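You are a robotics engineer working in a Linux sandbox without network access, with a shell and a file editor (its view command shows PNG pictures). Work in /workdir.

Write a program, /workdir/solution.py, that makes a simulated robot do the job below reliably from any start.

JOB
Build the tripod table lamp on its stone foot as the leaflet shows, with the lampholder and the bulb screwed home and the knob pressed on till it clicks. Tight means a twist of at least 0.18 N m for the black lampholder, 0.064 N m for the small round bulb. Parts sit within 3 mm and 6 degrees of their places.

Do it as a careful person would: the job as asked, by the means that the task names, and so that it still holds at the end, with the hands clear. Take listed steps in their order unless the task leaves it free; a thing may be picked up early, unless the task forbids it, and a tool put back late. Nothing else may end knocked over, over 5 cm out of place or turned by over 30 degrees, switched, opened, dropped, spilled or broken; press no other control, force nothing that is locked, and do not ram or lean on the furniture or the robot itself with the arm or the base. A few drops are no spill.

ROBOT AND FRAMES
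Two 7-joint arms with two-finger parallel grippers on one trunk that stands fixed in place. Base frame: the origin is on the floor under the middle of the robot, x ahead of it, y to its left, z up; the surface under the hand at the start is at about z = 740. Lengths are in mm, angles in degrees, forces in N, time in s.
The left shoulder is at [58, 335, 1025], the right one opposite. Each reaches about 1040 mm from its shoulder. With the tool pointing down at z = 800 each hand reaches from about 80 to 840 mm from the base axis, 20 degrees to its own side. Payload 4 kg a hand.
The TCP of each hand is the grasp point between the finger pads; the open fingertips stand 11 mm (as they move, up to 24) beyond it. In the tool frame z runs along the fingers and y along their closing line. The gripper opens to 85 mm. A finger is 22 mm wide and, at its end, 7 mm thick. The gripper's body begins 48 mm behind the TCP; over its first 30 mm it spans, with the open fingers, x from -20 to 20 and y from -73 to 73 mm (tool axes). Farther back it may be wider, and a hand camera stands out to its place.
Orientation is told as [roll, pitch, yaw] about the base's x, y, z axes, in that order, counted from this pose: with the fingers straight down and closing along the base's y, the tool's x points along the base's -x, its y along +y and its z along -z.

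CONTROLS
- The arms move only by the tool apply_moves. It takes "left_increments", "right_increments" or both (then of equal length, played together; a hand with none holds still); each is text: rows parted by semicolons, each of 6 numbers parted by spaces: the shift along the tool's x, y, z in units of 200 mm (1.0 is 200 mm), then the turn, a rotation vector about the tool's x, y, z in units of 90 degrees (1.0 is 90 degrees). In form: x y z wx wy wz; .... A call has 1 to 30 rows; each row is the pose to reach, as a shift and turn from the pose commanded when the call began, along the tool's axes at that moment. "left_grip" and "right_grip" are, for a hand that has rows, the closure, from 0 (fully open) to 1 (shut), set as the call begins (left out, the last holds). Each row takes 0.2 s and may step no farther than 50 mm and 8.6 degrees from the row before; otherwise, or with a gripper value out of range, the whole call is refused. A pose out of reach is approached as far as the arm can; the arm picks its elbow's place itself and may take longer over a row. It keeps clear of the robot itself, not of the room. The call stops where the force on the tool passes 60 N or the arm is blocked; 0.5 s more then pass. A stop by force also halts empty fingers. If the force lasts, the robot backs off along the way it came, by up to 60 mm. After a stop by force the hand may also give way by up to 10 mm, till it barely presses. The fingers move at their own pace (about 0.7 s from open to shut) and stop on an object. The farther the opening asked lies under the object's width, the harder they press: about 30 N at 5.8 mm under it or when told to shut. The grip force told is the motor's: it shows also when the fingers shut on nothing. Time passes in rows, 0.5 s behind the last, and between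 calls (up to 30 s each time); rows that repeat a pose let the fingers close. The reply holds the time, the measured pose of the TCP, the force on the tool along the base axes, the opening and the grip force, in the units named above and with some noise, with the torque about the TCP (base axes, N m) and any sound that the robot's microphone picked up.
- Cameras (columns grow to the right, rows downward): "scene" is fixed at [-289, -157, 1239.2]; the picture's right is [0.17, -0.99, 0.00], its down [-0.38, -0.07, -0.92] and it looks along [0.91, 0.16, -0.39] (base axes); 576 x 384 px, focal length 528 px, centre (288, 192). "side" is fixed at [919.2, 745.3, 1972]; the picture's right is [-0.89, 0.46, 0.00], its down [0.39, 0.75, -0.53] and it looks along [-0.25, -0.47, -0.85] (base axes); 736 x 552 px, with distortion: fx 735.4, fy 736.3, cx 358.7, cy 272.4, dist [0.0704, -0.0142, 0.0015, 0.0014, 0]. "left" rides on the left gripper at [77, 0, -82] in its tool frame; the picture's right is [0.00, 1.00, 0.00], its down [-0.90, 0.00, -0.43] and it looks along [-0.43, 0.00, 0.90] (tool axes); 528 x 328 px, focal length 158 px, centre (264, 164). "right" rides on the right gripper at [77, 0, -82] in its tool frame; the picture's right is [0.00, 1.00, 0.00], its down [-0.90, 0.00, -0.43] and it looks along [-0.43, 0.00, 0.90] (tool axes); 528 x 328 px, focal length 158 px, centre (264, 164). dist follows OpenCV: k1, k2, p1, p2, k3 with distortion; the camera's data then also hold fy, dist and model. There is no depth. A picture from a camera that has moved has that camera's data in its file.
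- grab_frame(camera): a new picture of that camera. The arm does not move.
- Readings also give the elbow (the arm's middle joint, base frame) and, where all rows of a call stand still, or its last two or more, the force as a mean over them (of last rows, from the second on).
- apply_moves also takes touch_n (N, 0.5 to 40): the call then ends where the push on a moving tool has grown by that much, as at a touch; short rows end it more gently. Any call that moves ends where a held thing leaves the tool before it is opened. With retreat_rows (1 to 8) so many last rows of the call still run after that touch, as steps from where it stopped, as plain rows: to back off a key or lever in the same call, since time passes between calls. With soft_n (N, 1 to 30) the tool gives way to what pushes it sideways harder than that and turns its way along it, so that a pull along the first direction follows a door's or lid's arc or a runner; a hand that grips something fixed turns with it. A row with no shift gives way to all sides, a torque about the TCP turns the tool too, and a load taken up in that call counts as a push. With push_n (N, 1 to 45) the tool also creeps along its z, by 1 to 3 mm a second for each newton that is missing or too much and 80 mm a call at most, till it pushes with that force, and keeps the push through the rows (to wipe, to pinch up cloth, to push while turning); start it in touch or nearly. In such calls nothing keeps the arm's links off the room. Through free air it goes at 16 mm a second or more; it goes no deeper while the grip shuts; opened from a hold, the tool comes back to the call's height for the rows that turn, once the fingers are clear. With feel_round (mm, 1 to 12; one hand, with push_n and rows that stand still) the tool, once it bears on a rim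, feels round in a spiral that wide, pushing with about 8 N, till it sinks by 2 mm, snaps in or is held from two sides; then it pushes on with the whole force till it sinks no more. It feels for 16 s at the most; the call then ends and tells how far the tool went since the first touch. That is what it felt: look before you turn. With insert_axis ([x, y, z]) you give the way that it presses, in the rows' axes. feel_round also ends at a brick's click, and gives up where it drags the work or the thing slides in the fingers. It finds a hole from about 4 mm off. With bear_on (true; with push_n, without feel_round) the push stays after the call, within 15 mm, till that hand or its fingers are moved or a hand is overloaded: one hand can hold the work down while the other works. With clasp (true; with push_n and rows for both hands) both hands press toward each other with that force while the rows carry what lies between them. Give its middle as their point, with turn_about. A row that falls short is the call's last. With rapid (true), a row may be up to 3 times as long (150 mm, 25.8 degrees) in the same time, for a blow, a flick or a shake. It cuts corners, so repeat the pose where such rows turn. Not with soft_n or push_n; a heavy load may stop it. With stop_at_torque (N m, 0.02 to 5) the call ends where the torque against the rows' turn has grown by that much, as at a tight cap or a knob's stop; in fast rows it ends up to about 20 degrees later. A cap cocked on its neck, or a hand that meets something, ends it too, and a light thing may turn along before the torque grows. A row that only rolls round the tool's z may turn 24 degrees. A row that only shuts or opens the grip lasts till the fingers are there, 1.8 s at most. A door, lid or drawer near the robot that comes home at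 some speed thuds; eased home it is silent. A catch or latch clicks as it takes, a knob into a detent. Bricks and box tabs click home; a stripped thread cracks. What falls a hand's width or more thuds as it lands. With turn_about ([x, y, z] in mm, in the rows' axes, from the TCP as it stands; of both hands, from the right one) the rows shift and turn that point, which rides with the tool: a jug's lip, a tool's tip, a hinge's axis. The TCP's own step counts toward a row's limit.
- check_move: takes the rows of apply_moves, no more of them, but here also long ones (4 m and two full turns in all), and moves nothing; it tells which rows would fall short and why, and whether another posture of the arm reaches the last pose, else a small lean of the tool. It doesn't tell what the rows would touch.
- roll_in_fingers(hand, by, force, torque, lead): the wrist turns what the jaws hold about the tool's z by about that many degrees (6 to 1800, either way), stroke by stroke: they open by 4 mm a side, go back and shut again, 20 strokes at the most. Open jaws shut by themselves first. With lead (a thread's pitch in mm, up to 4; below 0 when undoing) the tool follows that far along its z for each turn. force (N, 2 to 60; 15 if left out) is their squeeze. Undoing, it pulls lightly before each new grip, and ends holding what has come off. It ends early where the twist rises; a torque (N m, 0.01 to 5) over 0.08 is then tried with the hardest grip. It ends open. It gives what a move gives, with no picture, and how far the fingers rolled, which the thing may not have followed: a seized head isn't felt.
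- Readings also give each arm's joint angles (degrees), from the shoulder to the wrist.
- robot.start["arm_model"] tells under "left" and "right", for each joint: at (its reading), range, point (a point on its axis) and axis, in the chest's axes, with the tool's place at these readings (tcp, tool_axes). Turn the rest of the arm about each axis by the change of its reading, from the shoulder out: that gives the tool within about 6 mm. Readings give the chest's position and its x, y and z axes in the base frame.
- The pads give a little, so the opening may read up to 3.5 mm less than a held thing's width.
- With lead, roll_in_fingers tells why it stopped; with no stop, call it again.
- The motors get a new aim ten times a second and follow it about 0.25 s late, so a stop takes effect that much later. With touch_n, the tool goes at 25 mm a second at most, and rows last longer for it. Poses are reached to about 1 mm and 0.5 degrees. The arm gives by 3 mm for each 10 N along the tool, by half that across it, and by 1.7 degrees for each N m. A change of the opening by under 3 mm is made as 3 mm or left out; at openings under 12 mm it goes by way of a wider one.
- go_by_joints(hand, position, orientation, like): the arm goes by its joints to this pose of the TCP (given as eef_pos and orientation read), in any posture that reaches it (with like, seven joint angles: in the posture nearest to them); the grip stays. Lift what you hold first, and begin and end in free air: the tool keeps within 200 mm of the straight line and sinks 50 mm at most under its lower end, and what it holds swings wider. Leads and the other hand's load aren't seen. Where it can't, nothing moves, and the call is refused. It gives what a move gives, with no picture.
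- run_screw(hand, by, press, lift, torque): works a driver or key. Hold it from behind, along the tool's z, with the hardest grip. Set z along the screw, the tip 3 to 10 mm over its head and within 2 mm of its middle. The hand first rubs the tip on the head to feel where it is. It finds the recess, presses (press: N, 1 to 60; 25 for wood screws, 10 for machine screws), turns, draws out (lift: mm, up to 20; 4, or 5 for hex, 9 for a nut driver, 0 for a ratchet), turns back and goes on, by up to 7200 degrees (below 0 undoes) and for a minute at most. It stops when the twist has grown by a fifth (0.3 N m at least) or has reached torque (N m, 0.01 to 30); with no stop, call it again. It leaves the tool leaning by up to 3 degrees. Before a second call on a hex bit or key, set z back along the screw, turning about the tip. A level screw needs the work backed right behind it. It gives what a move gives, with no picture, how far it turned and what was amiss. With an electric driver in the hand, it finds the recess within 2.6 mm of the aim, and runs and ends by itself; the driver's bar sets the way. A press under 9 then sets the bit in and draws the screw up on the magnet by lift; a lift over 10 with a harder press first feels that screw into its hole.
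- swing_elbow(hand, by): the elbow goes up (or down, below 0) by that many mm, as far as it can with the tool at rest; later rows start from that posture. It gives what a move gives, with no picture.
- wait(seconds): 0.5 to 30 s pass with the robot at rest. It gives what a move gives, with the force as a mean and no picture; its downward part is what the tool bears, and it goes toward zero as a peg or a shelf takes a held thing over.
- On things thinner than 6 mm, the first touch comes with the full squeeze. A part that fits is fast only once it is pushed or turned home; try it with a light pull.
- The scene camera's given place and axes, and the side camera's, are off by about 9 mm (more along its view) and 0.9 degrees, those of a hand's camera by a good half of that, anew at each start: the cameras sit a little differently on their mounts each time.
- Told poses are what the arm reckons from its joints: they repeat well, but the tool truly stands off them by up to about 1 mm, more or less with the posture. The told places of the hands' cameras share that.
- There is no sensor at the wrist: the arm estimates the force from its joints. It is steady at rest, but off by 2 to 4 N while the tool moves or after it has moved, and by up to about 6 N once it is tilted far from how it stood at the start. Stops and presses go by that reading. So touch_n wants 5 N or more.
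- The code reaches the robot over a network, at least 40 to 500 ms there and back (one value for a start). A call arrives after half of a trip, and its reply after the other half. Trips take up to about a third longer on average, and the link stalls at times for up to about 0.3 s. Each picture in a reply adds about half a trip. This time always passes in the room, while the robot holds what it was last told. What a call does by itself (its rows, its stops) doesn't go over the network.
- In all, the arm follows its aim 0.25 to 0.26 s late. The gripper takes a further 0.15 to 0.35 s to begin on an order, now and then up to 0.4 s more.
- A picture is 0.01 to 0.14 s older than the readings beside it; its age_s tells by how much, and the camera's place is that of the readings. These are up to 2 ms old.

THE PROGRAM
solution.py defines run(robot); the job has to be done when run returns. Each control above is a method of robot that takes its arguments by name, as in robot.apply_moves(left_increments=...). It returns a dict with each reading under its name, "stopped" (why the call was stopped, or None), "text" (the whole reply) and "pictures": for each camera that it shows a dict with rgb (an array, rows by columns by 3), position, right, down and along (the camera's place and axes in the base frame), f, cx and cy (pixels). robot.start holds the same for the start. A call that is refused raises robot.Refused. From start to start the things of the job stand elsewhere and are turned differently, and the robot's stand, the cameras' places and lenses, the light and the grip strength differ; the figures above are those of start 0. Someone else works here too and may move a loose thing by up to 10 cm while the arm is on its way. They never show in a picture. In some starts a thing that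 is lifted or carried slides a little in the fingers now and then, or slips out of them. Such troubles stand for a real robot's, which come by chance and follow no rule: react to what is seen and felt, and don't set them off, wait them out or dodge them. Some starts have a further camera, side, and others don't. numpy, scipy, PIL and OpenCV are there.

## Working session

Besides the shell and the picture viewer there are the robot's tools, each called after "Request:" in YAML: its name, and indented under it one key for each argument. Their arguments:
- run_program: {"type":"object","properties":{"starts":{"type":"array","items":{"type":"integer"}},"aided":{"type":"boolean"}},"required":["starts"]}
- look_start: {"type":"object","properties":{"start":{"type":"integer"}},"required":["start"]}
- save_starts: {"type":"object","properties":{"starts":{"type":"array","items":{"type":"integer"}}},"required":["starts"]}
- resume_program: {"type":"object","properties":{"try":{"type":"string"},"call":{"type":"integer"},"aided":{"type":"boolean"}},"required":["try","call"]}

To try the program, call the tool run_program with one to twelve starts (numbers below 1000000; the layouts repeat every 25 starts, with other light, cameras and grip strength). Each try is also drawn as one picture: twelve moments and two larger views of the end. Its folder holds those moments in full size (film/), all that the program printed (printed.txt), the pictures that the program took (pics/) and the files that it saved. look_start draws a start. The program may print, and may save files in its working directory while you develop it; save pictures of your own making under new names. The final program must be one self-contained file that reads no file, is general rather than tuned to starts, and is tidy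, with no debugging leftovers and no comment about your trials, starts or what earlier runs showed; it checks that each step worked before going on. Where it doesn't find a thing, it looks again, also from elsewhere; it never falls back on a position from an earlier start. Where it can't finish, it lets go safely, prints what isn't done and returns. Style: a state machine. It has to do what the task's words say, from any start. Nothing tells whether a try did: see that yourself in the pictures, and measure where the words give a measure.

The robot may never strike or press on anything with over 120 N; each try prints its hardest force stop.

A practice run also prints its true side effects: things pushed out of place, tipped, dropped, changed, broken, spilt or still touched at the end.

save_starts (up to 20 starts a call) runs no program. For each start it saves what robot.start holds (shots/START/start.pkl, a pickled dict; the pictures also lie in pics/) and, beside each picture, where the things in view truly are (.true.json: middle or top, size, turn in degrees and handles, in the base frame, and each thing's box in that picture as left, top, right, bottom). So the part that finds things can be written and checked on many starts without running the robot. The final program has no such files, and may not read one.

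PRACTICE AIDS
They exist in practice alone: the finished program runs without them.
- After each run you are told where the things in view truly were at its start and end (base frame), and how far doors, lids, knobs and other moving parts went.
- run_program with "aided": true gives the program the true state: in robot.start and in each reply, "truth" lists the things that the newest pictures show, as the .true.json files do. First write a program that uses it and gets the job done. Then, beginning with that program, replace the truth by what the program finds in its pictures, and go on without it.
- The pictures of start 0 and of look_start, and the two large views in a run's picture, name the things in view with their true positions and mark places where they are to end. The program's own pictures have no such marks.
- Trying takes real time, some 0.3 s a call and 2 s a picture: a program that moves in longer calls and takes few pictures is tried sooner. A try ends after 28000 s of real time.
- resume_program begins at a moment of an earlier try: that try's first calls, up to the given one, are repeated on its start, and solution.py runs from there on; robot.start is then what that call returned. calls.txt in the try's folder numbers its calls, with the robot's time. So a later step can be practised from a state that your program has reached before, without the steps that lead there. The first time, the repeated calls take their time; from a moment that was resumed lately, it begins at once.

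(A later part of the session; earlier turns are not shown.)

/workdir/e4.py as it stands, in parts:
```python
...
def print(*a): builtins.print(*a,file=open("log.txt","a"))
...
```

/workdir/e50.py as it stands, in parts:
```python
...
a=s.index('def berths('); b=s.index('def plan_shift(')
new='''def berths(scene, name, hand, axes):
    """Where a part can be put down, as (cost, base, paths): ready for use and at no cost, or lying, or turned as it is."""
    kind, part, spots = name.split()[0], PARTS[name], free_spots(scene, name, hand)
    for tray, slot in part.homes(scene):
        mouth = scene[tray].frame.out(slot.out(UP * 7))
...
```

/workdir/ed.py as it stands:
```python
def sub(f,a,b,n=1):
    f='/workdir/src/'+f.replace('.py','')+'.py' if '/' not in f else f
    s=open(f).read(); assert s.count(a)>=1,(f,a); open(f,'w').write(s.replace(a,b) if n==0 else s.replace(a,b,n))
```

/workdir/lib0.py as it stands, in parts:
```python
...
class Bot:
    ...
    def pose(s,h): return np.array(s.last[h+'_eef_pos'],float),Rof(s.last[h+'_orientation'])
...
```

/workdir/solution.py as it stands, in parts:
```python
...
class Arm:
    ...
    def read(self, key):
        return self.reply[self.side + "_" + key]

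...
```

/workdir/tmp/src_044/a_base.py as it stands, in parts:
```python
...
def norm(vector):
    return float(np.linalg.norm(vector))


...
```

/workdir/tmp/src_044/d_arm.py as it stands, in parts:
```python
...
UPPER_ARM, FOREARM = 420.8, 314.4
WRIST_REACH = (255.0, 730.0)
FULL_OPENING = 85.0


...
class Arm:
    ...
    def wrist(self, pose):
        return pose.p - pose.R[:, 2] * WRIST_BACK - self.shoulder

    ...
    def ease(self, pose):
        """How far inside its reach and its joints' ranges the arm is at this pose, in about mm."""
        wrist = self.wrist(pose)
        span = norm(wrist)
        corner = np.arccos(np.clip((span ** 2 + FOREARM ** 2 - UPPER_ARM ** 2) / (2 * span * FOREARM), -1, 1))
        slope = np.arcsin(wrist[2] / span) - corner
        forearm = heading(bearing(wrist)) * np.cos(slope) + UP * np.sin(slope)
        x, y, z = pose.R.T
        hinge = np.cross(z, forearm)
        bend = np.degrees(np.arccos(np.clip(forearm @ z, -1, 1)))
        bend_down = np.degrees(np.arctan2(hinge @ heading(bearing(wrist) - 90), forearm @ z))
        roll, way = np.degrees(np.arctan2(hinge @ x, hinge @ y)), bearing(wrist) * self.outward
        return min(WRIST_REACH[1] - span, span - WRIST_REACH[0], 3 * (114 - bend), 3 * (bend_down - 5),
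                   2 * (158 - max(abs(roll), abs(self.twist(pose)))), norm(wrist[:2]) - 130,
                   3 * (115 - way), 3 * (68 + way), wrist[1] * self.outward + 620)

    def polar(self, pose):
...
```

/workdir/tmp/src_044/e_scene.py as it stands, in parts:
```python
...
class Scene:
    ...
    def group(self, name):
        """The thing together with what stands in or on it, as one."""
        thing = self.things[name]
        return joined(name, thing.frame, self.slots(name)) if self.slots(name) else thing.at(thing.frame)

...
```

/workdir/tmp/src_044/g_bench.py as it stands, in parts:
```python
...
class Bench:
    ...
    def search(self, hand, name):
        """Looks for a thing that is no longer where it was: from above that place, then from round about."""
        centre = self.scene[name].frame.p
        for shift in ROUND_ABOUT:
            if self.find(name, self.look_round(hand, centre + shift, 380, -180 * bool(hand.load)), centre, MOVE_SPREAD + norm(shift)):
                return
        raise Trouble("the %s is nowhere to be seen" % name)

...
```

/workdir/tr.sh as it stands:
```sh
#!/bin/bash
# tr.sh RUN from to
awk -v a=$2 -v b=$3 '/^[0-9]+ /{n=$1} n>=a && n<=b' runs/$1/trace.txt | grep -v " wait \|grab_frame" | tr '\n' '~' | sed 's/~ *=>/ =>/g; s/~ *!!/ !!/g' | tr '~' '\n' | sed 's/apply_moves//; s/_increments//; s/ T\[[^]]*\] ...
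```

```bash
cd /workdir; ./tr.sh 049_start303 486 545 420
```

```text
487 {'right': '1 rows -> [0. 0. 0. 0. 0. 0.]', 'right_grip': 0.0} => t965.1 p[232.0, 221.2, 1006.5] o[0.1, -0.1, 28.0] F[-1.3, -0.4, 0.3] op85.1 J[49 52 -67 56 47 95 109]
488 {'right': '29 rows -> [74.41 42.62 0. -45.22 -12.12 203.97]'} => t968.8 p[115.1, 277.8, 1006.4] o[0.1, 9.9, -54.9] F[0.2, -1.7, -0.5] op85.1 J[60 47 -52 59 31 79 23] !! right hand out of reach, approached as far as the arm can: row 12 (row 12: the arm would meet the other arm; short by 5.0 mm and 4.0 degrees)
490 {'right': '1 rows -> [0. 0. 0. 0. 0. 0.]', 'right_grip': 0.0} => t971.2 p[115.3, 277.6, 1006.4] o[0.2, 9.9, -54.8] F[0.3, -1.6, -0.4] op85.1 J[60 47 -52 59 31 79 23]
491 go_by_joints {'hand': 'right', 'position': [115.3, 277.6, 1006.4], 'orientation': [0.20000000000000345, 9.900000000000007, -54.800000000000004], 'like': [59.9, 46.7, -52.0, 59.1, 31.3, 79.1, 23.1]} => t972.0 p[115.3, 277.6, 1006.4] o[0.2, 9.9, -54.8] F[0.3, -1.7, -0.3] op85.1 J[60 47 -52 59 31 79 23]
492 {'right': '6 rows -> [22.97 0. -131.61 0. 0. 0.]'} => t972.9 p[115.2, 277.5, 1010.9] o[0.2, 9.9, -54.8] F[-0.8, -0.5, -1.9] op85.1 J[60 46 -52 58 31 80 23] !! right hand out of reach, approached as far as the arm can: row 1 (row 1: the arm would meet the other arm; short by 4.0 mm and 0.0 degrees)
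493 go_by_joints {'hand': 'right', 'position': [340.5986721652119, -662.9991105411606, 1140.0], 'orientation': [0.0, 0.0, 130.0], 'like': [-50, 20, 0, 80, 0, 80, 0]} => t978.8 p[340.5, -663.0, 1140.6] o[-0.2, 0.2, 130.1] F[1.5, 1.8, -0.4] op85.1 J[-50 17 0 69 0 94 0]
494 {'right': '1 rows -> [0. 0. 0. 0. 0. 0.]', 'right_grip': 0.0} => t979.6 p[340.8, -662.6, 1140.5] o[-0.2, 0.2, 130.1] F[1.5, 1.8, -0.3] op85.1 J[-50 17 0 69 0 94 0]
495 {'right': '29 rows -> [-747.14 -484.72 0. 0. 0. 11.81]'} => t986.2 p[231.1, 220.6, 1140.0] o[0.1, 0.1, 118.1] F[1.2, 0.1, -0.1] op85.1 J[71 43 -7 26 5 112 -136]
496 {'right': '10 rows -> [0. 0. 133.36 0. 0. 0.]'} => t988.9 p[231.7, 220.8, 1006.0] o[0.2, 0.1, 118.1] F[0.5, -0.3, 3.1] op85.1 J[68 40 -9 57 6 84 -138]
499 {'right': '12 rows -> [0.11 -0.02 -0.14 0. 0. -90.]'} => t993.4 p[232.0, 220.9, 1006.9] o[0.3, 0.0, -151.7] F[-1.2, 1.0, -0.3] op85.1 J[60 42 -29 56 19 86 -56]
502 {'right': '6 rows -> [-37.78 37.6 0. 5.89 14.22 -44.74]'} => t996.6 p[216.2, 169.6, 1006.8] o[0.0, 15.3, -106.7] F[0.8, 1.1, 0.0] op85.1 J[43 27 -44 89 24 57 -19]
503 {'right': '1 rows -> [-4.51 0. 16.82 0. 0. 0.]'} => t997.4 p[216.2, 169.7, 989.1] o[-0.2, 15.1, -106.9] F[-0.8, 0.7, 1.4] op85.1 J[44 28 -43 91 25 54 -20]
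506 {'right': '1 rows -> [4.43 -0. -16.55 0. 0. 0.]'} => t999.5 p[216.5, 169.1, 1006.4] o[-0.1, 15.2, -106.9] F[-0.7, 1.2, -2.6] op85.1 J[43 27 -44 89 24 57 -19]
507 {'right': '6 rows -> [51.5 -0.26 13.8 5.89 -14.22 -44.74]'} => t1001.4 p[230.9, 220.7, 1005.8] o[-0.3, -0.1, -61.9] F[-1.1, -1.1, -0.2] op85.1 J[53 47 -48 56 33 89 26]
510 {'right': '12 rows -> [-0.04 0.74 -0.54 -0. -0. -90.]'} => t1005.9 p[231.5, 220.9, 1006.5] o[0.0, -0.1, 28.0] F[-0.7, 0.1, 1.6] op85.1 J[49 52 -66 56 47 94 109]
513 {'right': '1 rows -> [0. 0. 0. 0. 0. 0.]', 'right_grip': 0.0} => t1012.1 p[231.7, 220.9, 1006.6] o[0.0, -0.1, 28.0] F[-0.9, 0.1, 1.7] op85.1 J[49 52 -66 56 47 94 109]
514 {'right': '29 rows -> [73.91 42.69 0. -45.22 -12.12 203.97]'} => t1015.8 p[115.1, 278.5, 1007.1] o[0.3, 9.8, -55.6] F[1.4, -1.0, -0.3] op85.1 J[60 47 -52 59 32 79 22] !! right hand out of reach, approached as far as the arm can: row 12 (row 12: the arm would meet the other arm; short by 4.0 mm and 3.0 degrees)
516 {'right': '1 rows -> [0. 0. 0. 0. 0. 0.]', 'right_grip': 0.0} => t1018.1 p[115.4, 278.4, 1007.2] o[0.3, 9.8, -55.5] F[1.5, -1.1, -0.2] op85.1 J[60 47 -52 59 32 79 22]
517 {'right': '6 rows -> [22.6 0.69 -130.86 0.29 -0. 0.05]'} => t1019.0 p[115.6, 278.5, 1010.2] o[-0.3, 10.1, -55.6] F[0.7, 0.7, -0.6] op85.1 J[60 47 -53 58 31 80 22] !! right hand out of reach, approached as far as the arm can: row 1 (row 1: the arm would meet the other arm; short by 4.0 mm and 0.0 degrees)
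518 go_by_joints {'hand': 'right', 'position': [340.5986721652119, -662.9991105411606, 1140.0], 'orientation': [0.0, 0.0, 130.0], 'like': [-50, 20, 0, 80, 0, 80, 0]} => t1024.7 p[340.6, -663.4, 1140.4] o[-0.1, -0.1, 129.9] F[0.5, 1.6, 0.4] op85.1 J[-49 17 2 69 -1 94 0]
519 {'right': '1 rows -> [0. 0. 0. 0. 0. 0.]', 'right_grip': 0.0} => t1025.5 p[340.9, -663.1, 1140.2] o[-0.1, -0.1, 129.9] F[0.4, 1.7, 0.5] op85.1 J[-49 17 2 69 0 94 0]
520 {'right': '29 rows -> [-747.14 -484.72 0. 0. 0. 11.81]'} => t1032.1 p[231.5, 221.1, 1139.8] o[0.0, -0.1, 118.3] F[0.4, 0.0, -0.3] op85.1 J[71 43 -8 26 6 111 -136]
521 {'right': '10 rows -> [0. 0. 133.36 0. 0. 0.]'} => t1034.7 p[231.2, 220.8, 1005.9] o[0.1, -0.1, 118.3] F[-0.9, 0.9, 2.6] op85.1 J[69 39 -8 58 5 83 -138]
524 {'right': '12 rows -> [0.34 -0.46 -0.34 0. 0. -90.]'} => t1039.1 p[231.7, 220.4, 1006.4] o[0.0, 0.0, -151.8] F[0.5, 0.0, 0.5] op85.1 J[60 42 -28 57 18 85 -55]
527 {'right': '6 rows -> [-37.6 37.25 0. 5.89 14.22 -44.74]'} => t1042.2 p[216.3, 170.0, 1006.7] o[0.3, 15.1, -106.5] F[0.7, 1.0, 0.7] op85.1 J[44 27 -43 89 24 57 -19]
528 {'right': '1 rows -> [-4.51 0. 16.82 0. 0. 0.]'} => t1043.0 p[216.4, 170.1, 989.5] o[0.1, 15.0, -106.7] F[0.4, 1.0, 0.8] op85.1 J[44 28 -42 91 25 55 -20]
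531 {'right': '1 rows -> [4.33 0. -16.17 0. 0. 0.]'} => t1045.2 p[216.8, 170.4, 1006.4] o[0.2, 15.1, -106.7] F[1.0, 0.6, -2.2] op85.1 J[44 27 -43 89 24 57 -19]
532 {'right': '6 rows -> [51.2 -0.26 13.72 5.89 -14.22 -44.74]'} => t1046.9 p[232.2, 220.6, 1005.4] o[0.0, -0.2, -61.7] F[-1.7, -0.7, 1.7] op85.1 J[53 47 -49 56 33 89 26]
535 {'right': '12 rows -> [0.47 0.22 -0.74 -0. -0. -90.]'} => t1051.5 p[231.8, 222.3, 1006.9] o[0.0, -0.2, 28.1] F[-1.2, 1.0, 0.2] op85.1 J[49 52 -67 56 47 95 109]
538 {'right': '1 rows -> [0. 0. 0. 0. 0. 0.]', 'right_grip': 0.0} => t1057.8 p[231.7, 222.3, 1006.9] o[0.0, -0.2, 27.9] F[-1.1, 0.9, 0.3] op85.1 J[49 52 -67 56 47 95 109]
539 {'right': '29 rows -> [74.57 41.46 0. -45.22 -12.12 203.97]'} => t1061.5 p[114.0, 278.0, 1006.3] o[-0.2, 10.0, -55.6] F[1.4, 0.2, 0.0] op85.1 J[60 47 -52 59 31 79 22] !! right hand out of reach, approached as far as the arm can: row 12 (row 12: the arm would meet the other arm; short by 4.0 mm and 3.0 degrees)
541 {'right': '1 rows -> [0. 0. 0. 0. 0. 0.]', 'right_grip': 0.0} => t1063.8 p[114.5, 277.8, 1006.6] o[-0.1, 10.0, -55.5] F[1.4, 0.5, -0.1] op85.1 J[60 47 -52 59 31 79 22]
542 {'right': '6 rows -> [23.16 -0.23 -131.37 -0.1 0. -0.02]'} => t1064.7 p[114.4, 277.6, 1010.2] o[-0.1, 10.0, -55.5] F[0.9, 0.2, -1.4] op85.1 J[60 46 -52 58 31 80 23] !! right hand out of reach, approached as far as the arm can: row 1 (row 1: the arm would meet the other arm; short by 5.0 mm and 0.0 degrees)
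543 go_by_joints {'hand': 'right', 'position': [340.5986721652119, -662.9991105411606, 1140.0], 'orientation': [0.0, 0.0, 130.0], 'like': [-50, 20, 0, 80, 0, 80, 0]} => t1070.3 p[340.5, -663.5, 1140.1] o[0.0, 0.2, 130.2] F[1.5, 0.3, 1.5] op85.1 J[-48 17 2 69 -1 94 1]
544 {'right': '1 rows -> [0. 0. 0. 0. 0. 0.]', 'right_grip': 0.0} => t1071.0 p[340.8, -663.2, 1140.0] o[0.0, 0.2, 130.2] F[1.6, 0.4, 1.5] op85.1 J[-48 17 2 69 -1 94 1]
545 {'right': '29 rows -> [-747.14 -484.72 0. 0. 0. 11.81]'} => t1077.7 p[231.6, 220.8, 1140.0] o[0.1, 0.1, 118.1] F[1.1, 1.2, -0.6] op85.1 J[71 43 -7 26 5 112 -136]
```

```bash
cd /workdir; cat > tmp/near.py <<'E'
import re,glob,numpy as np
out=[]
for f in sorted(glob.glob('runs/0[34]*/trace.txt')):
    side=None; best=(1e9,); meets=[]
    for l in open(f):
        m=re.match(r'\d+ (\w+) ',l)
        if m: side='left' if ("'left" in l) else 'right' if "'right" in l else None
        m=re.search(r'=> t[\d.]+ p\[([^\]]*)\]',l)
        if m and side:
            p=np.array([float(x) for x in m.group(1).split(',')]); o=np.array([58,335 if side=='right' else -335])
            d=np.linalg.norm(p[:2]-o)
            if d<best[0]: best=(round(d),side,p.round())
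        if 'meet' in l: meets.append((round(d),re.search(r'would meet ([a-z ]*)',l).group(1)))
    if best[0]<230 or meets: print(f,best,meets[:3])
E
python3 tmp/near.py
```

```text
runs/035_start185/trace.txt (203, 'right', array([235., 237., 952.])) []
runs/035_start194/trace.txt (227, 'right', array([243., 204., 964.])) []
runs/037_start219/trace.txt (206, 'right', array([ 257.,  280., 1000.])) []
runs/041_start253/trace.txt (208, 'right', array([216., 200., 952.])) []
runs/041_start257/trace.txt (202, 'right', array([ 255.,  383., 1136.])) []
runs/041_start260/trace.txt (203, 'right', array([235., 237., 953.])) []
runs/041_start264/trace.txt (211, 'right', array([267., 362., 786.])) []
runs/041_start271/trace.txt (207, 'right', array([ 265.,  327., 1136.])) []
runs/049_start303/trace.txt (80, 'right', array([ 114.,  278., 1006.])) [(145, 'the other arm'), (80, 'the other arm'), (81, 'the other arm')]
```

```bash
cd /workdir; cat > tmp/e_near.py <<'E'
from ed import sub
sub('src/d_arm.py',"""                   3 * (115 - way), 3 * (68 + way), wrist[1] * self.outward + 620)
""","""                   3 * (115 - way), 3 * (68 + way), wrist[1] * self.outward + 620,
                   3 * (norm((pose.p - self.shoulder * (1, -1, 1))[:2]) - SHOULDER_ROOM))
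""")
sub('src/d_arm.py',"""WRIST_REACH = (255.0, 730.0)
""","""WRIST_REACH = (255.0, 730.0)
SHOULDER_ROOM = 165.0  # kept between a hand and the other arm's shoulder
""")
E
cat ed.py; PYTHONPATH=. python3 tmp/e_near.py; grep -n "SHOULDER_ROOM" src/*.py; cat build.py; cat lint.py
```

```text
def sub(f,a,b,n=1):
    f='/workdir/src/'+f.replace('.py','')+'.py' if '/' not in f else f
    s=open(f).read(); assert s.count(a)>=1,(f,a); open(f,'w').write(s.replace(a,b) if n==0 else s.replace(a,b,n))
src/d_arm.py:8:SHOULDER_ROOM = 165.0  # kept between a hand and the other arm's shoulder
src/d_arm.py:90:                   3 * (norm((pose.p - self.shoulder * (1, -1, 1))[:2]) - SHOULDER_ROOM))
import glob,sys,re,base64,pickle
final='final' in sys.argv
extra=[a for a in sys.argv[1:] if a.endswith('.py')]
src=''.join(open(f).read() for f in sorted(glob.glob('/workdir/src/*.py')))
if final:
    src=''.join(l for l in src.splitlines(True) if not l.rstrip().endswith('#dbg'))
else:
    src+='\n'+open('/workdir/hooks.py').read()
    ck=[a for a in sys.argv[1:] if a.endswith('.pkl')]
    src+='\nCK=%s\n'%('pickle.loads(%r)'%open(ck[0],'rb').read() if ck else None)
    if ck: print('resume at call',pickle.load(open(ck[0],'rb'))['n'])
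    for e in extra: src+='\n'+open(e).read()
compile(src,'s','exec')
open('/workdir/solution.py','w').write(src)
print(len(src.splitlines()),'lines')
import ast,re
src=open('/workdir/solution.py').read(); tree=ast.parse(src)
for f in ast.walk(tree):
    if isinstance(f,ast.FunctionDef):
        loads={n.id for n in ast.walk(f) if isinstance(n,ast.Name) and isinstance(n.ctx,ast.Load)}
        stores={n.id for n in ast.walk(f) if isinstance(n,ast.Name) and isinstance(n.ctx,ast.Store)}|{a.arg for a in f.args.args}
        for s in stores-loads-{'_','self'}: print('unused',s,'in',f.name)
for i,l in enumerate(src.splitlines()):
    if len(l)>135: print(i+1,len(l),l.strip()[:170])
```

```bash
cd /workdir; python3 build.py final; python3 lint.py; grep -n "dbg\|log(\|keep(\|note(\|witness\|describe\|TAG\|checkpoint" solution.py; python3 - <<'E'
import re,ast,builtins
src=open('/workdir/solution.py').read(); tree=ast.parse(src)
names={n.id for n in ast.walk(tree) if isinstance(n,ast.Name) and isinstance(n.ctx,ast.Load)}|{n.attr for n in ast.walk(tree) if isinstance(n,ast.Attribute) and isinstance(n.ctx,ast.Load)}
defs=[n.name for n in ast.walk(tree) if isinstance(n,(ast.FunctionDef,ast.ClassDef))]
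tops=[t.id for n in tree.body if isinstance(n,ast.Assign) for x in n.targets for t in ast.walk(x) if isinstance(t,ast.Name)]
print('unused',[d for d in defs+tops if d not in names and not d.startswith('__')])
stores={n.id for n in ast.walk(tree) if isinstance(n,ast.Name) and isinstance(n.ctx,ast.Store)}|set(defs)|{a.arg for a in ast.walk(tree) if isinstance(a,ast.arg)}|{'np','cv2','re','copy','itertools','collections','ConvexHull','cKDTree','Rotation'}|{h.name for h in ast.walk(tree) if isinstance(h,ast.ExceptHandler)}
print('undefined',[n.id for n in ast.walk(tree) if isinstance(n,ast.Name) and isinstance(n.ctx,ast.Load) and n.id not in stores and not hasattr(builtins,n.id)])
E
grep -n "#" solution.py | grep -v "^.*# -----" | cut -c1-170
```

```text
2591 lines
unused scene in paths
unused scene in homes
unused scene in paths
unused scene in homes
unused shape in pinches
615:        logs = np.log(self.image + 4)
844:            yellowness = np.log((rgb[::3, :, k, :2].mean(axis=-1) + 15) / (rgb[::3, :, k, 2] + 15))
unused []
undefined []
490:# Each part upright, and then in the ways that it can lie on a level top.
554:# Each colour is a range of lightness, redness and yellowness: logarithms, counted from the table's wood.
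599:# Points on a thing's edges: their normals in the picture, how far along these an edge was found, and how strong it is.
938:# The three marks that tell how a round thing is turned: their radii, their height, and whether they are light or dark.
969:SHOULDER_ROOM = 165.0  # kept between a hand and the other arm's shoulder
1411:THREADS = {"holder": (1.25, 0.34), "bulb": (2.8, 0.125)}  # lead in mm, tightening torque in N m
1447:# Who takes a part: with which grip, bearing `width` apart and opening to `wide`, and the part spun by how much.
1448:# Its path is told in the frame of a base (the foot or a tray), or with no base ends on the table.
1816:# Where to look for the foot: the hand, and the bearing and distance from its shoulder.
1818:# What is looked for, and how: the spacing of the places and the turns that are tried, and the least match of colours and edges.
1824:GLIMPSED, RECOGNISED, UNMISTAKABLE = 1.3, 1.4, 1.6  # ratings
1825:OVERHEAD = 325  # the least height of a camera over the table at which the fingers clear the foot's rod
```

```bash
cd /workdir; cat src/b_shapes.py
```

```text
# ---------------------------------------------------------------- shapes

ANY = np.zeros(3)
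BRIGHT = unit(np.array([1.0, 1.0, 1.0]))
DARK = -BRIGHT
YELLOW = unit(np.array([0.6, 0.2, -0.8]))


def circle(radius, z, count, centre=(0.0, 0.0)):
    a = (np.arange(count) + 0.5) * 2 * np.pi / count
    return np.column_stack([centre[0] + radius * np.cos(a), centre[1] + radius * np.sin(a), np.full(count, float(z))])


def grid(*axes):
    return np.array(list(itertools.product(*axes)), float)


def between(a, b, count, margin=0.12):
    a, b = np.asarray(a, float), np.asarray(b, float)
    return a + (b - a) * np.linspace(margin, 1 - margin, count)[:, None]


class Solid:
    """A convex body, for hiding and clearance tests."""

    def __init__(self, corners):
        hull = ConvexHull(corners)
        self.corners = hull.points[hull.vertices]
        self.triangles = hull.points[hull.simplices]
        self.planes = np.unique(np.round(hull.equations, 4), axis=0)
        self.middle = self.corners.mean(axis=0)
        self.extent = np.linalg.norm(self.corners - self.middle, axis=1).max()

    def moved(self, frame):
        solid = copy.copy(self)
        solid.corners, solid.triangles, solid.middle = frame.out(self.corners), frame.out(self.triangles), frame.out(self.middle)
        normals = self.planes[:, :3] @ frame.R.T
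        solid.planes = np.column_stack([normals, self.planes[:, 3] - normals @ frame.p])
        return solid

    def distance(self, points):
        return (points @ self.planes[:, :3].T + self.planes[:, 3]).max(axis=-1)

    def hides(self, points, eye, margin):
        start = points @ self.planes[:, :3].T + self.planes[:, 3] - margin
        rate = (eye - points) @ self.planes[:, :3].T
        cross = -start / np.where(np.abs(rate) < 1e-9, 1e-9, rate)
        return np.where(rate < 0, cross, 0).max(axis=1).clip(0) < np.where(rate >= 0, cross, 1).min(axis=1).clip(None, 1)

    def skin(self, spacing):
        points = []
        for a, b, c in self.triangles:
            n = int(np.ceil(max(norm(b - a), norm(c - a), norm(c - b)) / spacing))
            i, j = np.mgrid[:n + 1, :n + 1].reshape(2, -1) / n
            points.append((a + i[:, None] * (b - a) + j[:, None] * (c - a))[i + j < 1.001])
        points = np.vstack([self.corners] + points)
        return points[np.unique(np.round(points / (spacing * 0.7)), axis=0, return_index=True)[1]]


def drum(radius, low, high, centre=(0.0, 0.0)):
    return Solid(np.vstack([circle(radius, low, 16, centre), circle(radius, high, 16, centre)]))


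def slab(outline, half_width):
    """An (x, z) outline drawn out to both sides in y."""
    return Solid([(x, y, z) for x, z in outline for y in (-half_width, half_width)])


class Shape:
    """What a thing looks like: its edges, patches of colour and solids, about the middle of its underside.

    An edge is a function of the eye's place that gives points, their tangents, the way out of the
    thing, and the step in colour from outside to inside where that is known.
    """

    def __init__(self, radius, height):
        self.radius, self.height = radius, height
        self.edges, self.patches, self.solids = [], [], []
        self.cloud = np.zeros((0, 3))

    @property
    def middle(self):
        return (self.cloud.min(axis=0) + self.cloud.max(axis=0)) / 2

    @property
    def flip(self):
        """The turn that swaps its ends."""
        return Frame(self.middle * (2, 0, 2), turn((0, 180, 0)))

    def laid(self, axes):
        """Its frame, so turned, about the point of the table under its middle."""
        frame = Frame(-axes @ self.middle, axes)
        return frame.shifted(-UP * frame.out(self.cloud)[:, 2].min())

    def solid(self, solid, spacing=5.0):
        self.solids.append(solid)
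        self.cloud = np.vstack([self.cloud, solid.skin(spacing)])
        return self

    def patch(self, colour, points, weight=1.0):
        """Points that have this colour, or with a weight below 0 that have not."""
        self.patches.append((colour, np.asarray(points, float), weight))
        return self

    def rim(self, radius, z, step=ANY, faces=1, hole=False, centre=(0.0, 0.0), weight=1.0):
        points = circle(radius, z, int(np.clip(radius * 1.6, 12, 56)), centre)
        radial = unit(points - (*centre, z))

        def edge(eye):
            facing, toward = (eye[2] - z) * faces > 0, np.sum(unit(eye - points) * radial, axis=1)
            seen = np.full(len(points), facing) if hole else (toward < 0.04) | (toward > 0.25) if facing else toward > 0.04
            return points[seen], np.cross(UP, radial[seen]), radial[seen], step
        self.edges.append((edge, weight))
        return self

    def bore(self, radius, low, high):
        """The lower end of a bore, as far as it shows through the upper."""
        points = circle(radius, low, 40)
        radial = unit(points - UP * low)

        def edge(eye):
            through = points + (eye - points) * (high - low) / max(eye[2] - low, 1)
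            seen = (np.hypot(through[:, 0], through[:, 1]) < radius - 1) & (eye[2] > high)
            return points[seen], np.cross(UP, radial[seen]), radial[seen], ANY
        self.edges.append((edge, 1.0))
        return self

    def wall(self, radius, low, high, step=ANY, centre=(0.0, 0.0), weight=1.0):
        heights = between([0, 0, low], [0, 0, high], int(np.clip((high - low) / 4, 3, 14)))

        def edge(eye):
            to_eye = eye[:2] - centre
            steep = norm(to_eye) < max(1.5 * radius, 0.15 * abs(eye[2] - high))
            half = np.degrees(np.arccos(min(1.0, radius / (norm(to_eye) + 1e-9))))
            out = np.repeat([heading(bearing(to_eye) + s * half) for s in (-1, 1)], len(heights), axis=0)
            points = np.tile(heights, (2, 1)) + out * radius + (*centre, 0)
            seen = np.full(len(out), not steep)
            return points[seen], np.tile(UP, (seen.sum(), 1)), out[seen], step
        self.edges.append((edge, weight))
        return self

    def ball(self, radius, z, step=ANY, squash=1.0, within=(-1e3, 1e3), weight=1.0):
        scale = np.array([1, 1, squash])

        def edge(eye):
            to_eye = (eye - UP * z) / scale
            along, share = unit(to_eye), min(0.9, radius / norm(to_eye))
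            a = unit(np.cross(along, (0.6, 0.8, 0.001)))
            out = circle(1, 0, 32) @ np.array([a, np.cross(along, a), along])
            points = (out * np.sqrt(1 - share ** 2) + along * share) * radius * scale + UP * z
            seen = (points[:, 2] > within[0]) & (points[:, 2] < within[1])
            return points[seen], unit(np.cross(along, out) * scale)[seen], out[seen], step
        self.edges.append((edge, weight))
        return self

    def line(self, a, b, faces, step=ANY, count=None, outline=False, weight=1.0):
        """A straight edge between two faces, given by their normals; with outline, only as part of the outline."""
        a, b, faces = np.array(a, float), np.array(b, float), np.array(faces, float)
        points = between(a, b, count or int(np.clip(norm(b - a) / 5, 2, 12)), max(0.1, min(0.3, 3 / norm(b - a))))

        def edge(eye):
            facing = unit(eye - points.mean(axis=0)) @ faces.T
            seen = facing.max() > 0.05 and not (outline and facing.min() > 0.0)
            n = len(points) * bool(seen)
            return points[:n], np.tile(unit(b - a), (n, 1)), np.tile(unit(faces.sum(axis=0)), (n, 1)), step
        self.edges.append((edge, weight))
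        return self

    def oblong(self, frame, half_x, half_y, step=ANY, count=None, weight=1.0):
        corners = frame.out([(half_x, half_y, 0), (-half_x, half_y, 0), (-half_x, -half_y, 0), (half_x, -half_y, 0)])
        for a, b in zip(corners, np.roll(corners, -1, axis=0)):
            out = unit((a + b) / 2 - frame.p)
            self.line(a, b, [out + 0.01 * UP, 0.02 * out + 0.1 * UP], step, count, weight=weight)
        return self

    def include(self, other, frame, colours=1.0):
        """Takes in another shape that stands at this frame."""
        def moved(edge):
            def moved_edge(eye):
                points, tangents, outward, step = edge(frame.into(eye))
                return frame.out(points), tangents @ frame.R.T, outward @ frame.R.T, step
            return moved_edge
        self.edges = self.edges + [(moved(edge), weight) for edge, weight in other.edges]
        self.patches += [(colour, frame.out(points), weight * colours) for colour, points, weight in other.patches if colours]
        self.solids += [solid.moved(frame) for solid in other.solids]
        return self

    def outline(self, eye):
        found = [(*edge(eye), weight) for edge, weight in self.edges]
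        found = [(p, t, o, np.tile(s, (len(p), 1)), np.full(len(p), w)) for p, t, o, s, w in found]
        return [np.concatenate(column) for column in zip(*found)]


FOOT_TOP, ROD_TOP, ROD_RADIUS = 22.0, 170.0, 4.0
SOCKET_OUT, SOCKET_DEPTH, SOCKET_ANGLES = 51.0, 14.0, (60.0, 180.0, 300.0)
SHAFT_OUT, SHAFT_TOP = 46.0, 34.0
BOARD_TOP, RACK_TOP = 18.0, 22.0
LEG_HALF = 5.0
LEG_OUTLINE = np.array([(6, 0), (6, 18), (-35, 99), (-35, 114), (-47, 114), (-47, 98), (-6, 17), (-6, 0)], float)
LEG_CORNERS = np.insert(LEG_OUTLINE, 1, 0, axis=1)
LEG_SIDES = np.roll(LEG_CORNERS, -1, axis=0) - LEG_CORNERS
LEG_NORMALS = unit(np.cross((0, 1, 0), LEG_SIDES))
LEG_ROLL = Frame((0, 0, 17.5), turn(180 * unit(np.array([-41.0, 0, 81])))) * Frame((0, 0, -17.5))
RING_RADIUS, GLOBE_MIDDLE = 31.0, 47.0
RACK_SLOTS = {"leg %d" % (i + 1): Frame((20.8, y, 7.8), turn((0, -2.87, 0))) for i, y in enumerate((-42, 0, 42))}
BOARD_SLOTS = {"bulb": Frame((60, 32, 6)), "holder": Frame((0, 32, BOARD_TOP)), "cover": Frame((-60, 32, BOARD_TOP)),
               "knob": Frame((60, -32, BOARD_TOP)), "sleeve": Frame((0, -32, BOARD_TOP)), "bead": Frame((-60, -32, BOARD_TOP))}
TRAYS = {"rack": RACK_SLOTS, "board": BOARD_SLOTS}


def foot_shape():
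    s = Shape(70, ROD_TOP).rim(69.5, FOOT_TOP - 2, weight=0.25).rim(69.8, 1.8, faces=-1, weight=0.25).wall(3.66, 30, 150, YELLOW)
    s.wall(3.9, 157, 168)
    for angle in SOCKET_ANGLES:
        s.oblong(standing(*heading(angle)[:2] * SOCKET_OUT, FOOT_TOP, angle), 6.1, 5.1, DARK, 3, 2.0)
    s.patch("stone", np.vstack([circle(63, FOOT_TOP, 16), circle(32, FOOT_TOP, 8)]))
    s.patch("stone", circle(82, 8, 16), -1)
    return s.solid(drum(70, 0, FOOT_TOP), 8).solid(drum(ROD_RADIUS, FOOT_TOP, ROD_TOP), 4)


def leg_shape():
    s = Shape(6, 114)
    for k in range(1, 6):
        a, side, normal = LEG_CORNERS[k], LEG_SIDES[k], LEG_NORMALS[k]
        for y in (np.array([0, -1.0, 0]), np.array([0, 1.0, 0])):
            s.line(a + y * LEG_HALF, a + side + y * LEG_HALF, [normal, y], count=3 if k == 3 else None, outline=k != 3)
        if k in (3, 4):
            s.line(a - (0, LEG_HALF, 0), a + (0, LEG_HALF, 0), LEG_NORMALS[[k - 1, k]], count=4, weight=0.5)
    s.patch("oak", between((0, 0, 18), (-41, 0, 98), 8))
    s.patch("oak", np.vstack([between((0, y, 18), (-41, y, 98), 4) for y in (-21, 21)]), -0.5)
    for piece in ((0, 1, 6, 7), (1, 2, 5, 6), (2, 3, 4, 5)):
        s.solid(slab(LEG_OUTLINE[list(piece)], LEG_HALF), 4)
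    return s


def tray_shape(half_x, half_y, top):
    s = Shape(np.hypot(half_x, half_y), top).oblong(standing(0, 0, top), half_x, half_y)
    for weight, out in ((1, -8), (-1, 12)):
        x, y = half_x + out, half_y + out
        s.patch("wood", np.vstack([grid(np.linspace(-x, x, 5), (-y, y), [top]), grid((-x, x), (-y / 2, 0, y / 2), [top])]), weight)
    return s.solid(Solid(grid((-half_x, half_x), (-half_y, half_y), (0, top))), 8)


def round_shape(radius, height, colour, step=ANY):
    s = Shape(radius, height).rim(radius, height, step).rim(radius, 0.5, faces=-1).wall(radius, 0, height)
    s.patch(colour, circle(radius + 7, height / 2, 12), -0.7)
    return s.solid(drum(radius, 0, height), 4 if radius < 25 else 6)


def shade_shape():
    s = Shape(75, 95).rim(74.6, 94.2, weight=0.4).rim(RING_RADIUS, 93, BRIGHT, hole=True).rim(19.8, 93, DARK, hole=True)
    s.patch("white", circle(25.5, 93, 12), 0.5).patch("navy", circle(71, 85, 20)).patch("navy", circle(105, 45, 20), -0.5)
    s.patch("white", circle(48, 93, 12), -0.3)
    for angle in SOCKET_ANGLES:
        for side in (-1, 1):
            ends = standing(0, 0, 0, angle).out([(x, 1.5 * side, 91.5) for x in (33, 73)])
            s.line(*ends, [heading(angle + 90 * side) + UP, heading(angle + 90 * side) - 0.5 * UP], BRIGHT, weight=0.5)
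    for angle in range(0, 360, 20):
        s.solid(Solid([heading(angle + a) * r + UP * z for a in (0, 20) for r in (73, 75.5) for z in (0, 95)]), 8)
    return s.solid(drum(RING_RADIUS, 82, 93), 8)


def leaflet_shape():
    """The leaflet stands on its lower edge, along y, and leans back toward -x."""
    def face(along, up):
        return np.array([(-u * 0.5, a, u * 0.866) for a in along for u in up])
    s = Shape(230, 265)
    s.patch("white", np.vstack([face(np.linspace(-200, 200, 11), [9]), face((-200, 200), (50, 100, 150, 200, 250))]))
    s.patch("white", np.vstack([grid([14], np.linspace(-200, 200, 11), [0]), face((-226, 226), (15, 50, 100))]), -1)
    s.line((0, -210, 0), (0, 210, 0), [(1, 0, 0.5), (1, 0, -0.5)], BRIGHT)
    for y in (-1, 1):
        s.line((0, 210 * y, 0), (-152, 210 * y, 264), [(0.87, 0, 0.5), (-0.87, y, -0.5)], BRIGHT)
    return s.solid(slab([(0, 0), (-153, 265), (-193, 0)], 210), 12)


def make_shapes():
    shapes = {"foot": foot_shape(), "leg": leg_shape(), "shade": shade_shape(), "leaflet": leaflet_shape(),
              "board": tray_shape(90, 62.5, BOARD_TOP), "rack": tray_shape(42.5, 62.5, RACK_TOP)}
    shapes["collar"] = round_shape(20.2, 15.8, "brass").rim(4.6, 15.2, DARK, hole=True, weight=3).patch("brass", circle(13, 16, 12))
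    shapes["collar"].patch("brass", circle(0.5, 16, 2), -0.2)
    shapes["cup"] = round_shape(30.9, 12.1, "brass").rim(4.8, 1.8, -YELLOW, hole=True, weight=4).patch("brass", circle(26, 11, 16))
    shapes["cup"].patch("brass", circle(13, 3, 6), 0.3)
    shapes["tube"] = Shape(28, 92).rim(28, 91.7, BRIGHT).rim(25, 91.7, DARK, hole=True).wall(28, 5, 92).rim(28, 0, faces=-1)
    shapes["tube"].bore(25, 0, 92)
    shapes["tube"].patch("white", circle(26.3, 92, 20)).patch("white", circle(16, 92, 8), -0.4)
    shapes["tube"].patch("opal", circle(12, 50, 8), 0.5).patch("opal", circle(70, 45, 12), -0.5).solid(drum(28, 0, 92), 6)
    shapes["knob"] = round_shape(10.9, 14.2, "black", DARK).patch("black", circle(5, 16, 6))
    shapes["holder"] = round_shape(12.7, 34, "black").patch("black", np.vstack([circle(10, 34, 8), circle(4, 15, 4)]))
    shapes["sleeve"] = round_shape(7.2, 15.7, "brass").rim(4.5, 16, DARK, hole=True).patch("brass", circle(6, 15, 8))
    shapes["cover"] = round_shape(16.5, 32, "cream", BRIGHT).rim(13.7, 32, DARK, hole=True).patch("cream", circle(15, 32, 12))
    shapes["bead"] = Shape(13, 16).ball(12.9, 8.4, ANY, 0.75, (0, 16)).rim(4.5, 16, DARK, hole=True)
    shapes["bead"].patch("walnut", circle(9, 14, 10)).patch("walnut", circle(19, 8, 12), -0.7).solid(drum(13, 0, 16), 4)
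    shapes["bulb"] = Shape(20, 67).ball(20, GLOBE_MIDDLE, BRIGHT, 1.0, (36, 70)).patch("white", circle(11, 50, 10))
    shapes["bulb"].patch("white", circle(31, 47, 12), -0.7).solid(drum(7, 0, 18), 4)
    for profile in (((8, 18), (13, 31)), ((13, 32), (18, 38), (20, 47), (17, 58), (7, 66))):
        shapes["bulb"].solid(Solid(np.vstack([circle(radius, z, 14) for radius, z in profile])), 4)
    shapes["shaft"] = Shape(3, 12).rim(3, SHAFT_TOP, centre=(SHAFT_OUT, 0)).wall(3, FOOT_TOP, SHAFT_TOP, centre=(SHAFT_OUT, 0))
    return shapes


def whole_shapes():
    """The shapes with those edges too that show only while a part is off its place."""
    more = {name: Shape(0, 0).bore(*bore) for name, bore in
            (("cover", (13.7, 0, 32)), ("bead", (4.5, 0, 16)), ("sleeve", (4.5, 0, 16)), ("shade", (73.5, 0, 95)))}
    more["bulb"], more["leg"] = Shape(0, 0).rim(6.2, 1.5, faces=-1).wall(6.3, 1, 16), Shape(0, 0)
    for radius, z in ((9.3, 21), (10.4, 24), (11.5, 27)):
        more["bulb"].wall(radius, z - 0.7, z + 0.7, BRIGHT)
    for name, radius in (("bead", 4.5), ("sleeve", 4.5), ("cover", 13.7), ("tube", 25), ("knob", 3.6), ("holder", 4.5), ("cup", 4.8)):
        more.setdefault(name, Shape(0, 0)).rim(radius, 0, DARK, faces=-1, hole=True)
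    more["collar"] = Shape(0, 0).rim(18, 0, faces=-1, hole=True).rim(4.6, 13, -YELLOW, faces=-1, hole=True)
    more["holder"].rim(7.3, 34, DARK, hole=True)
    for k in (0, 1, 5, 7):
        corner, across = LEG_CORNERS[k], (0, LEG_HALF, 0)
        more["leg"].line(corner - across, corner + across, LEG_NORMALS[[k - 1, k]], ANY if k == 5 else YELLOW, 5, outline=True)
    for k, y in itertools.product((0, 6, 7), np.array([(0, -1.0, 0), (0, 1.0, 0)])):
        corner = LEG_CORNERS[k] + y * LEG_HALF
        more["leg"].line(corner, corner + LEG_SIDES[k], [LEG_NORMALS[k], y], count=4, outline=True)
    return {name: copy.copy(shape).include(more.get(name, Shape(0, 0)), Frame()) for name, shape in SHAPES.items()}


def end_shapes():
    """The edges by which the two ends of a part differ."""
    ends = {"bulb": WHOLE["bulb"], "shade": WHOLE["shade"], "leg": Shape(0, 0)}
    for name, openings in (("knob", [(3.6, 0, -1)]), ("holder", [(4.5, 0, -1), (7.3, 34, 1)]),
                           ("collar", [(18, 0, -1), (4.6, 13, -1), (4.6, 15.2, 1)]),
                           ("cup", [(4.8, 0, -1), (4.8, 1.8, 1), (29, 12.1, 1)])):
        ends[name] = Shape(0, 0)
        for radius, z, faces in openings:
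            ends[name].rim(radius, z, DARK if name in ("knob", "holder") else ANY, faces, hole=True)
    for k, y in itertools.product(range(8), np.array([(0, -1.0, 0), (0, 1.0, 0)])):
        corner = LEG_CORNERS[k] + y * LEG_HALF
        ends["leg"].line(corner, corner + LEG_SIDES[k], [LEG_NORMALS[k], y], count=16 if k in (1, 5) else 6, outline=True)
        ends["leg"].line(corner, LEG_CORNERS[k], LEG_NORMALS[[k - 1, k]], count=3 * (k in (0, 3, 4, 7)) or 1, outline=True)
    return ends


def resting(kind, colour, rotvec):
    """How a part looks that rests in this turn, about the point of the table under its middle; and its own frame in that."""
    whole = WHOLE[kind]
    frame = whole.laid(turn(rotvec))
    cloud = frame.out(whole.cloud)
    shape = Shape(whole.radius, cloud[:, 2].max()).include(whole, frame, 0)
    if kind == "leg":
        core = frame.out(np.vstack([between((0, 0, 18), (-41, 0, 98), 8, 0), grid([0], [0], (3, 10)), grid([-41], [0], (105, 111))]))
    elif any(rotvec) or kind == "bulb":
        core = shape.solids[-1].middle + (shape.solids[-1].corners - shape.solids[-1].middle) / 2
    else:
        core = next(points for _, points, weight in whole.patches if weight > 0)
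    around = grid(np.arange(-90, 91, 3), np.arange(-90, 91, 3), [shape.height / 2])
    around = around[np.abs(cKDTree(cloud[:, :2]).query(around[:, :2])[0] - 9) < 1.5]
    around, outline = around[::len(around) // 17], shape.outline(UP * 900)[0]
    shape.patch(colour, core).patch("edge", outline[::len(outline) // 24 + 1])
    return shape.patch(colour, around, -0.6).patch("edge", around, -0.3), frame


SHAPES = make_shapes()
WHOLE = whole_shapes()
ENDS = end_shapes()
LYING, UPSIDE_DOWN = (0, 90, 0), (180, 0, 0)
# Each part upright, and then in the ways that it can lie on a level top.
RESTS = {kind: [resting(kind, colour, rotvec) for rotvec in ((0, 0, 0), *turns)] for kind, colour, *turns in (
    ("knob", "black", LYING, UPSIDE_DOWN), ("collar", "brass", LYING, UPSIDE_DOWN), ("bead", "walnut", LYING),
    ("sleeve", "brass", LYING), ("cup", "brass", LYING, UPSIDE_DOWN), ("holder", "black", LYING, UPSIDE_DOWN),
    ("cover", "cream", LYING), ("tube", "opal", LYING), ("shade", "white"), ("bulb", "opal", (0, 74, 0)),
    ("leg", "tan", (90, 0, 0), (-90, 0, 0), (0, -67, 0)))}
EITHER_WAY_UP = ("bead", "sleeve", "cover", "tube")


# ---------------------------------------------------------------- the hand

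PAD_HALF, PAD_LENGTH, PAD_THICK = 11.0, 37.5, 7.0
CAMERA_MOUNT = Frame((77, 0, -81.5), np.array([[0, 1, 0], [-0.9026, 0, -0.4305], [-0.4305, 0, 0.9026]]).T)
HAND_BODY = [Solid(grid((-20, 20), (-40, 40), (-80, -50))), drum(42, -140, -78), drum(52, -360, -140),
             Solid(grid((48, 108), (-25, 25), (-122, -70))), Solid(grid((-60, 95), (-48, 48), (-200, -120)))]
BODY_CORNERS = np.vstack([solid.corners for solid in HAND_BODY])
HANDS = {}


def finger_tip(opening):
    """How far the fingertips stand beyond the TCP."""
    return 10.8 + 0.94 * (np.sqrt(57.1 ** 2 - (opening / 2 - 4.9) ** 2) - 43.0)


def finger_solids(opening):
    key = int(round(opening))
    if key not in HANDS:
        y, tip, shut = key / 2, finger_tip(key), 1 - key / 85
        pieces = [(PAD_HALF, [(y, tip), (y + PAD_THICK, tip), (y + PAD_THICK, tip - 40), (y, tip - 40)]),
                  (8.5, [(y + 6, tip - 4), (y + 13, tip - 9), (y + 16, tip - 40), (y + 6, tip - 40)]),
                  (14.0, [(y + 1.5, tip - 38), (y + 15, tip - 36), (y + 32, tip - 46), (y + 32, tip - 58), (y + 1.5, tip - 52)]),
                  (19.5, [(y + 1.5, tip - 52), (y + 30, tip - 52), (70 - 7 * shut, -88 + 26 * shut), (40, -95), (7, -78)])]
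        HANDS[key] = [Solid([(x, side * a, b) for a, b in outline for x in (-half, half)])
                      for half, outline in pieces for side in (-1, 1)]
    return HANDS[key]


def pads_shape(opening):
    """The edges of the finger pads that stand out against the table."""
    s, tip = Shape(0, 0), finger_tip(opening)
    for side in (-1, 1):
        inner = side * opening / 2
        s.line((PAD_HALF, inner, tip), (-PAD_HALF, inner, tip), [(0, -side, 0), (0, 0, 1)], DARK, 6)
        s.line((-PAD_HALF, inner, tip), (-PAD_HALF, inner, tip - PAD_LENGTH), [(0, -side, 0), (-1, 0, 0)], DARK, 8)
    return s


def hand_solids(opening):
    return finger_solids(opening) + HAND_BODY


def hand_skin(opening):
    key = ("skin", int(round(opening / 5)) * 5)
    if key not in HANDS:
        HANDS[key] = np.vstack([s.skin(8) for s in finger_solids(key[1])] + [s.skin(18) for s in HAND_BODY])
    return HANDS[key]
```

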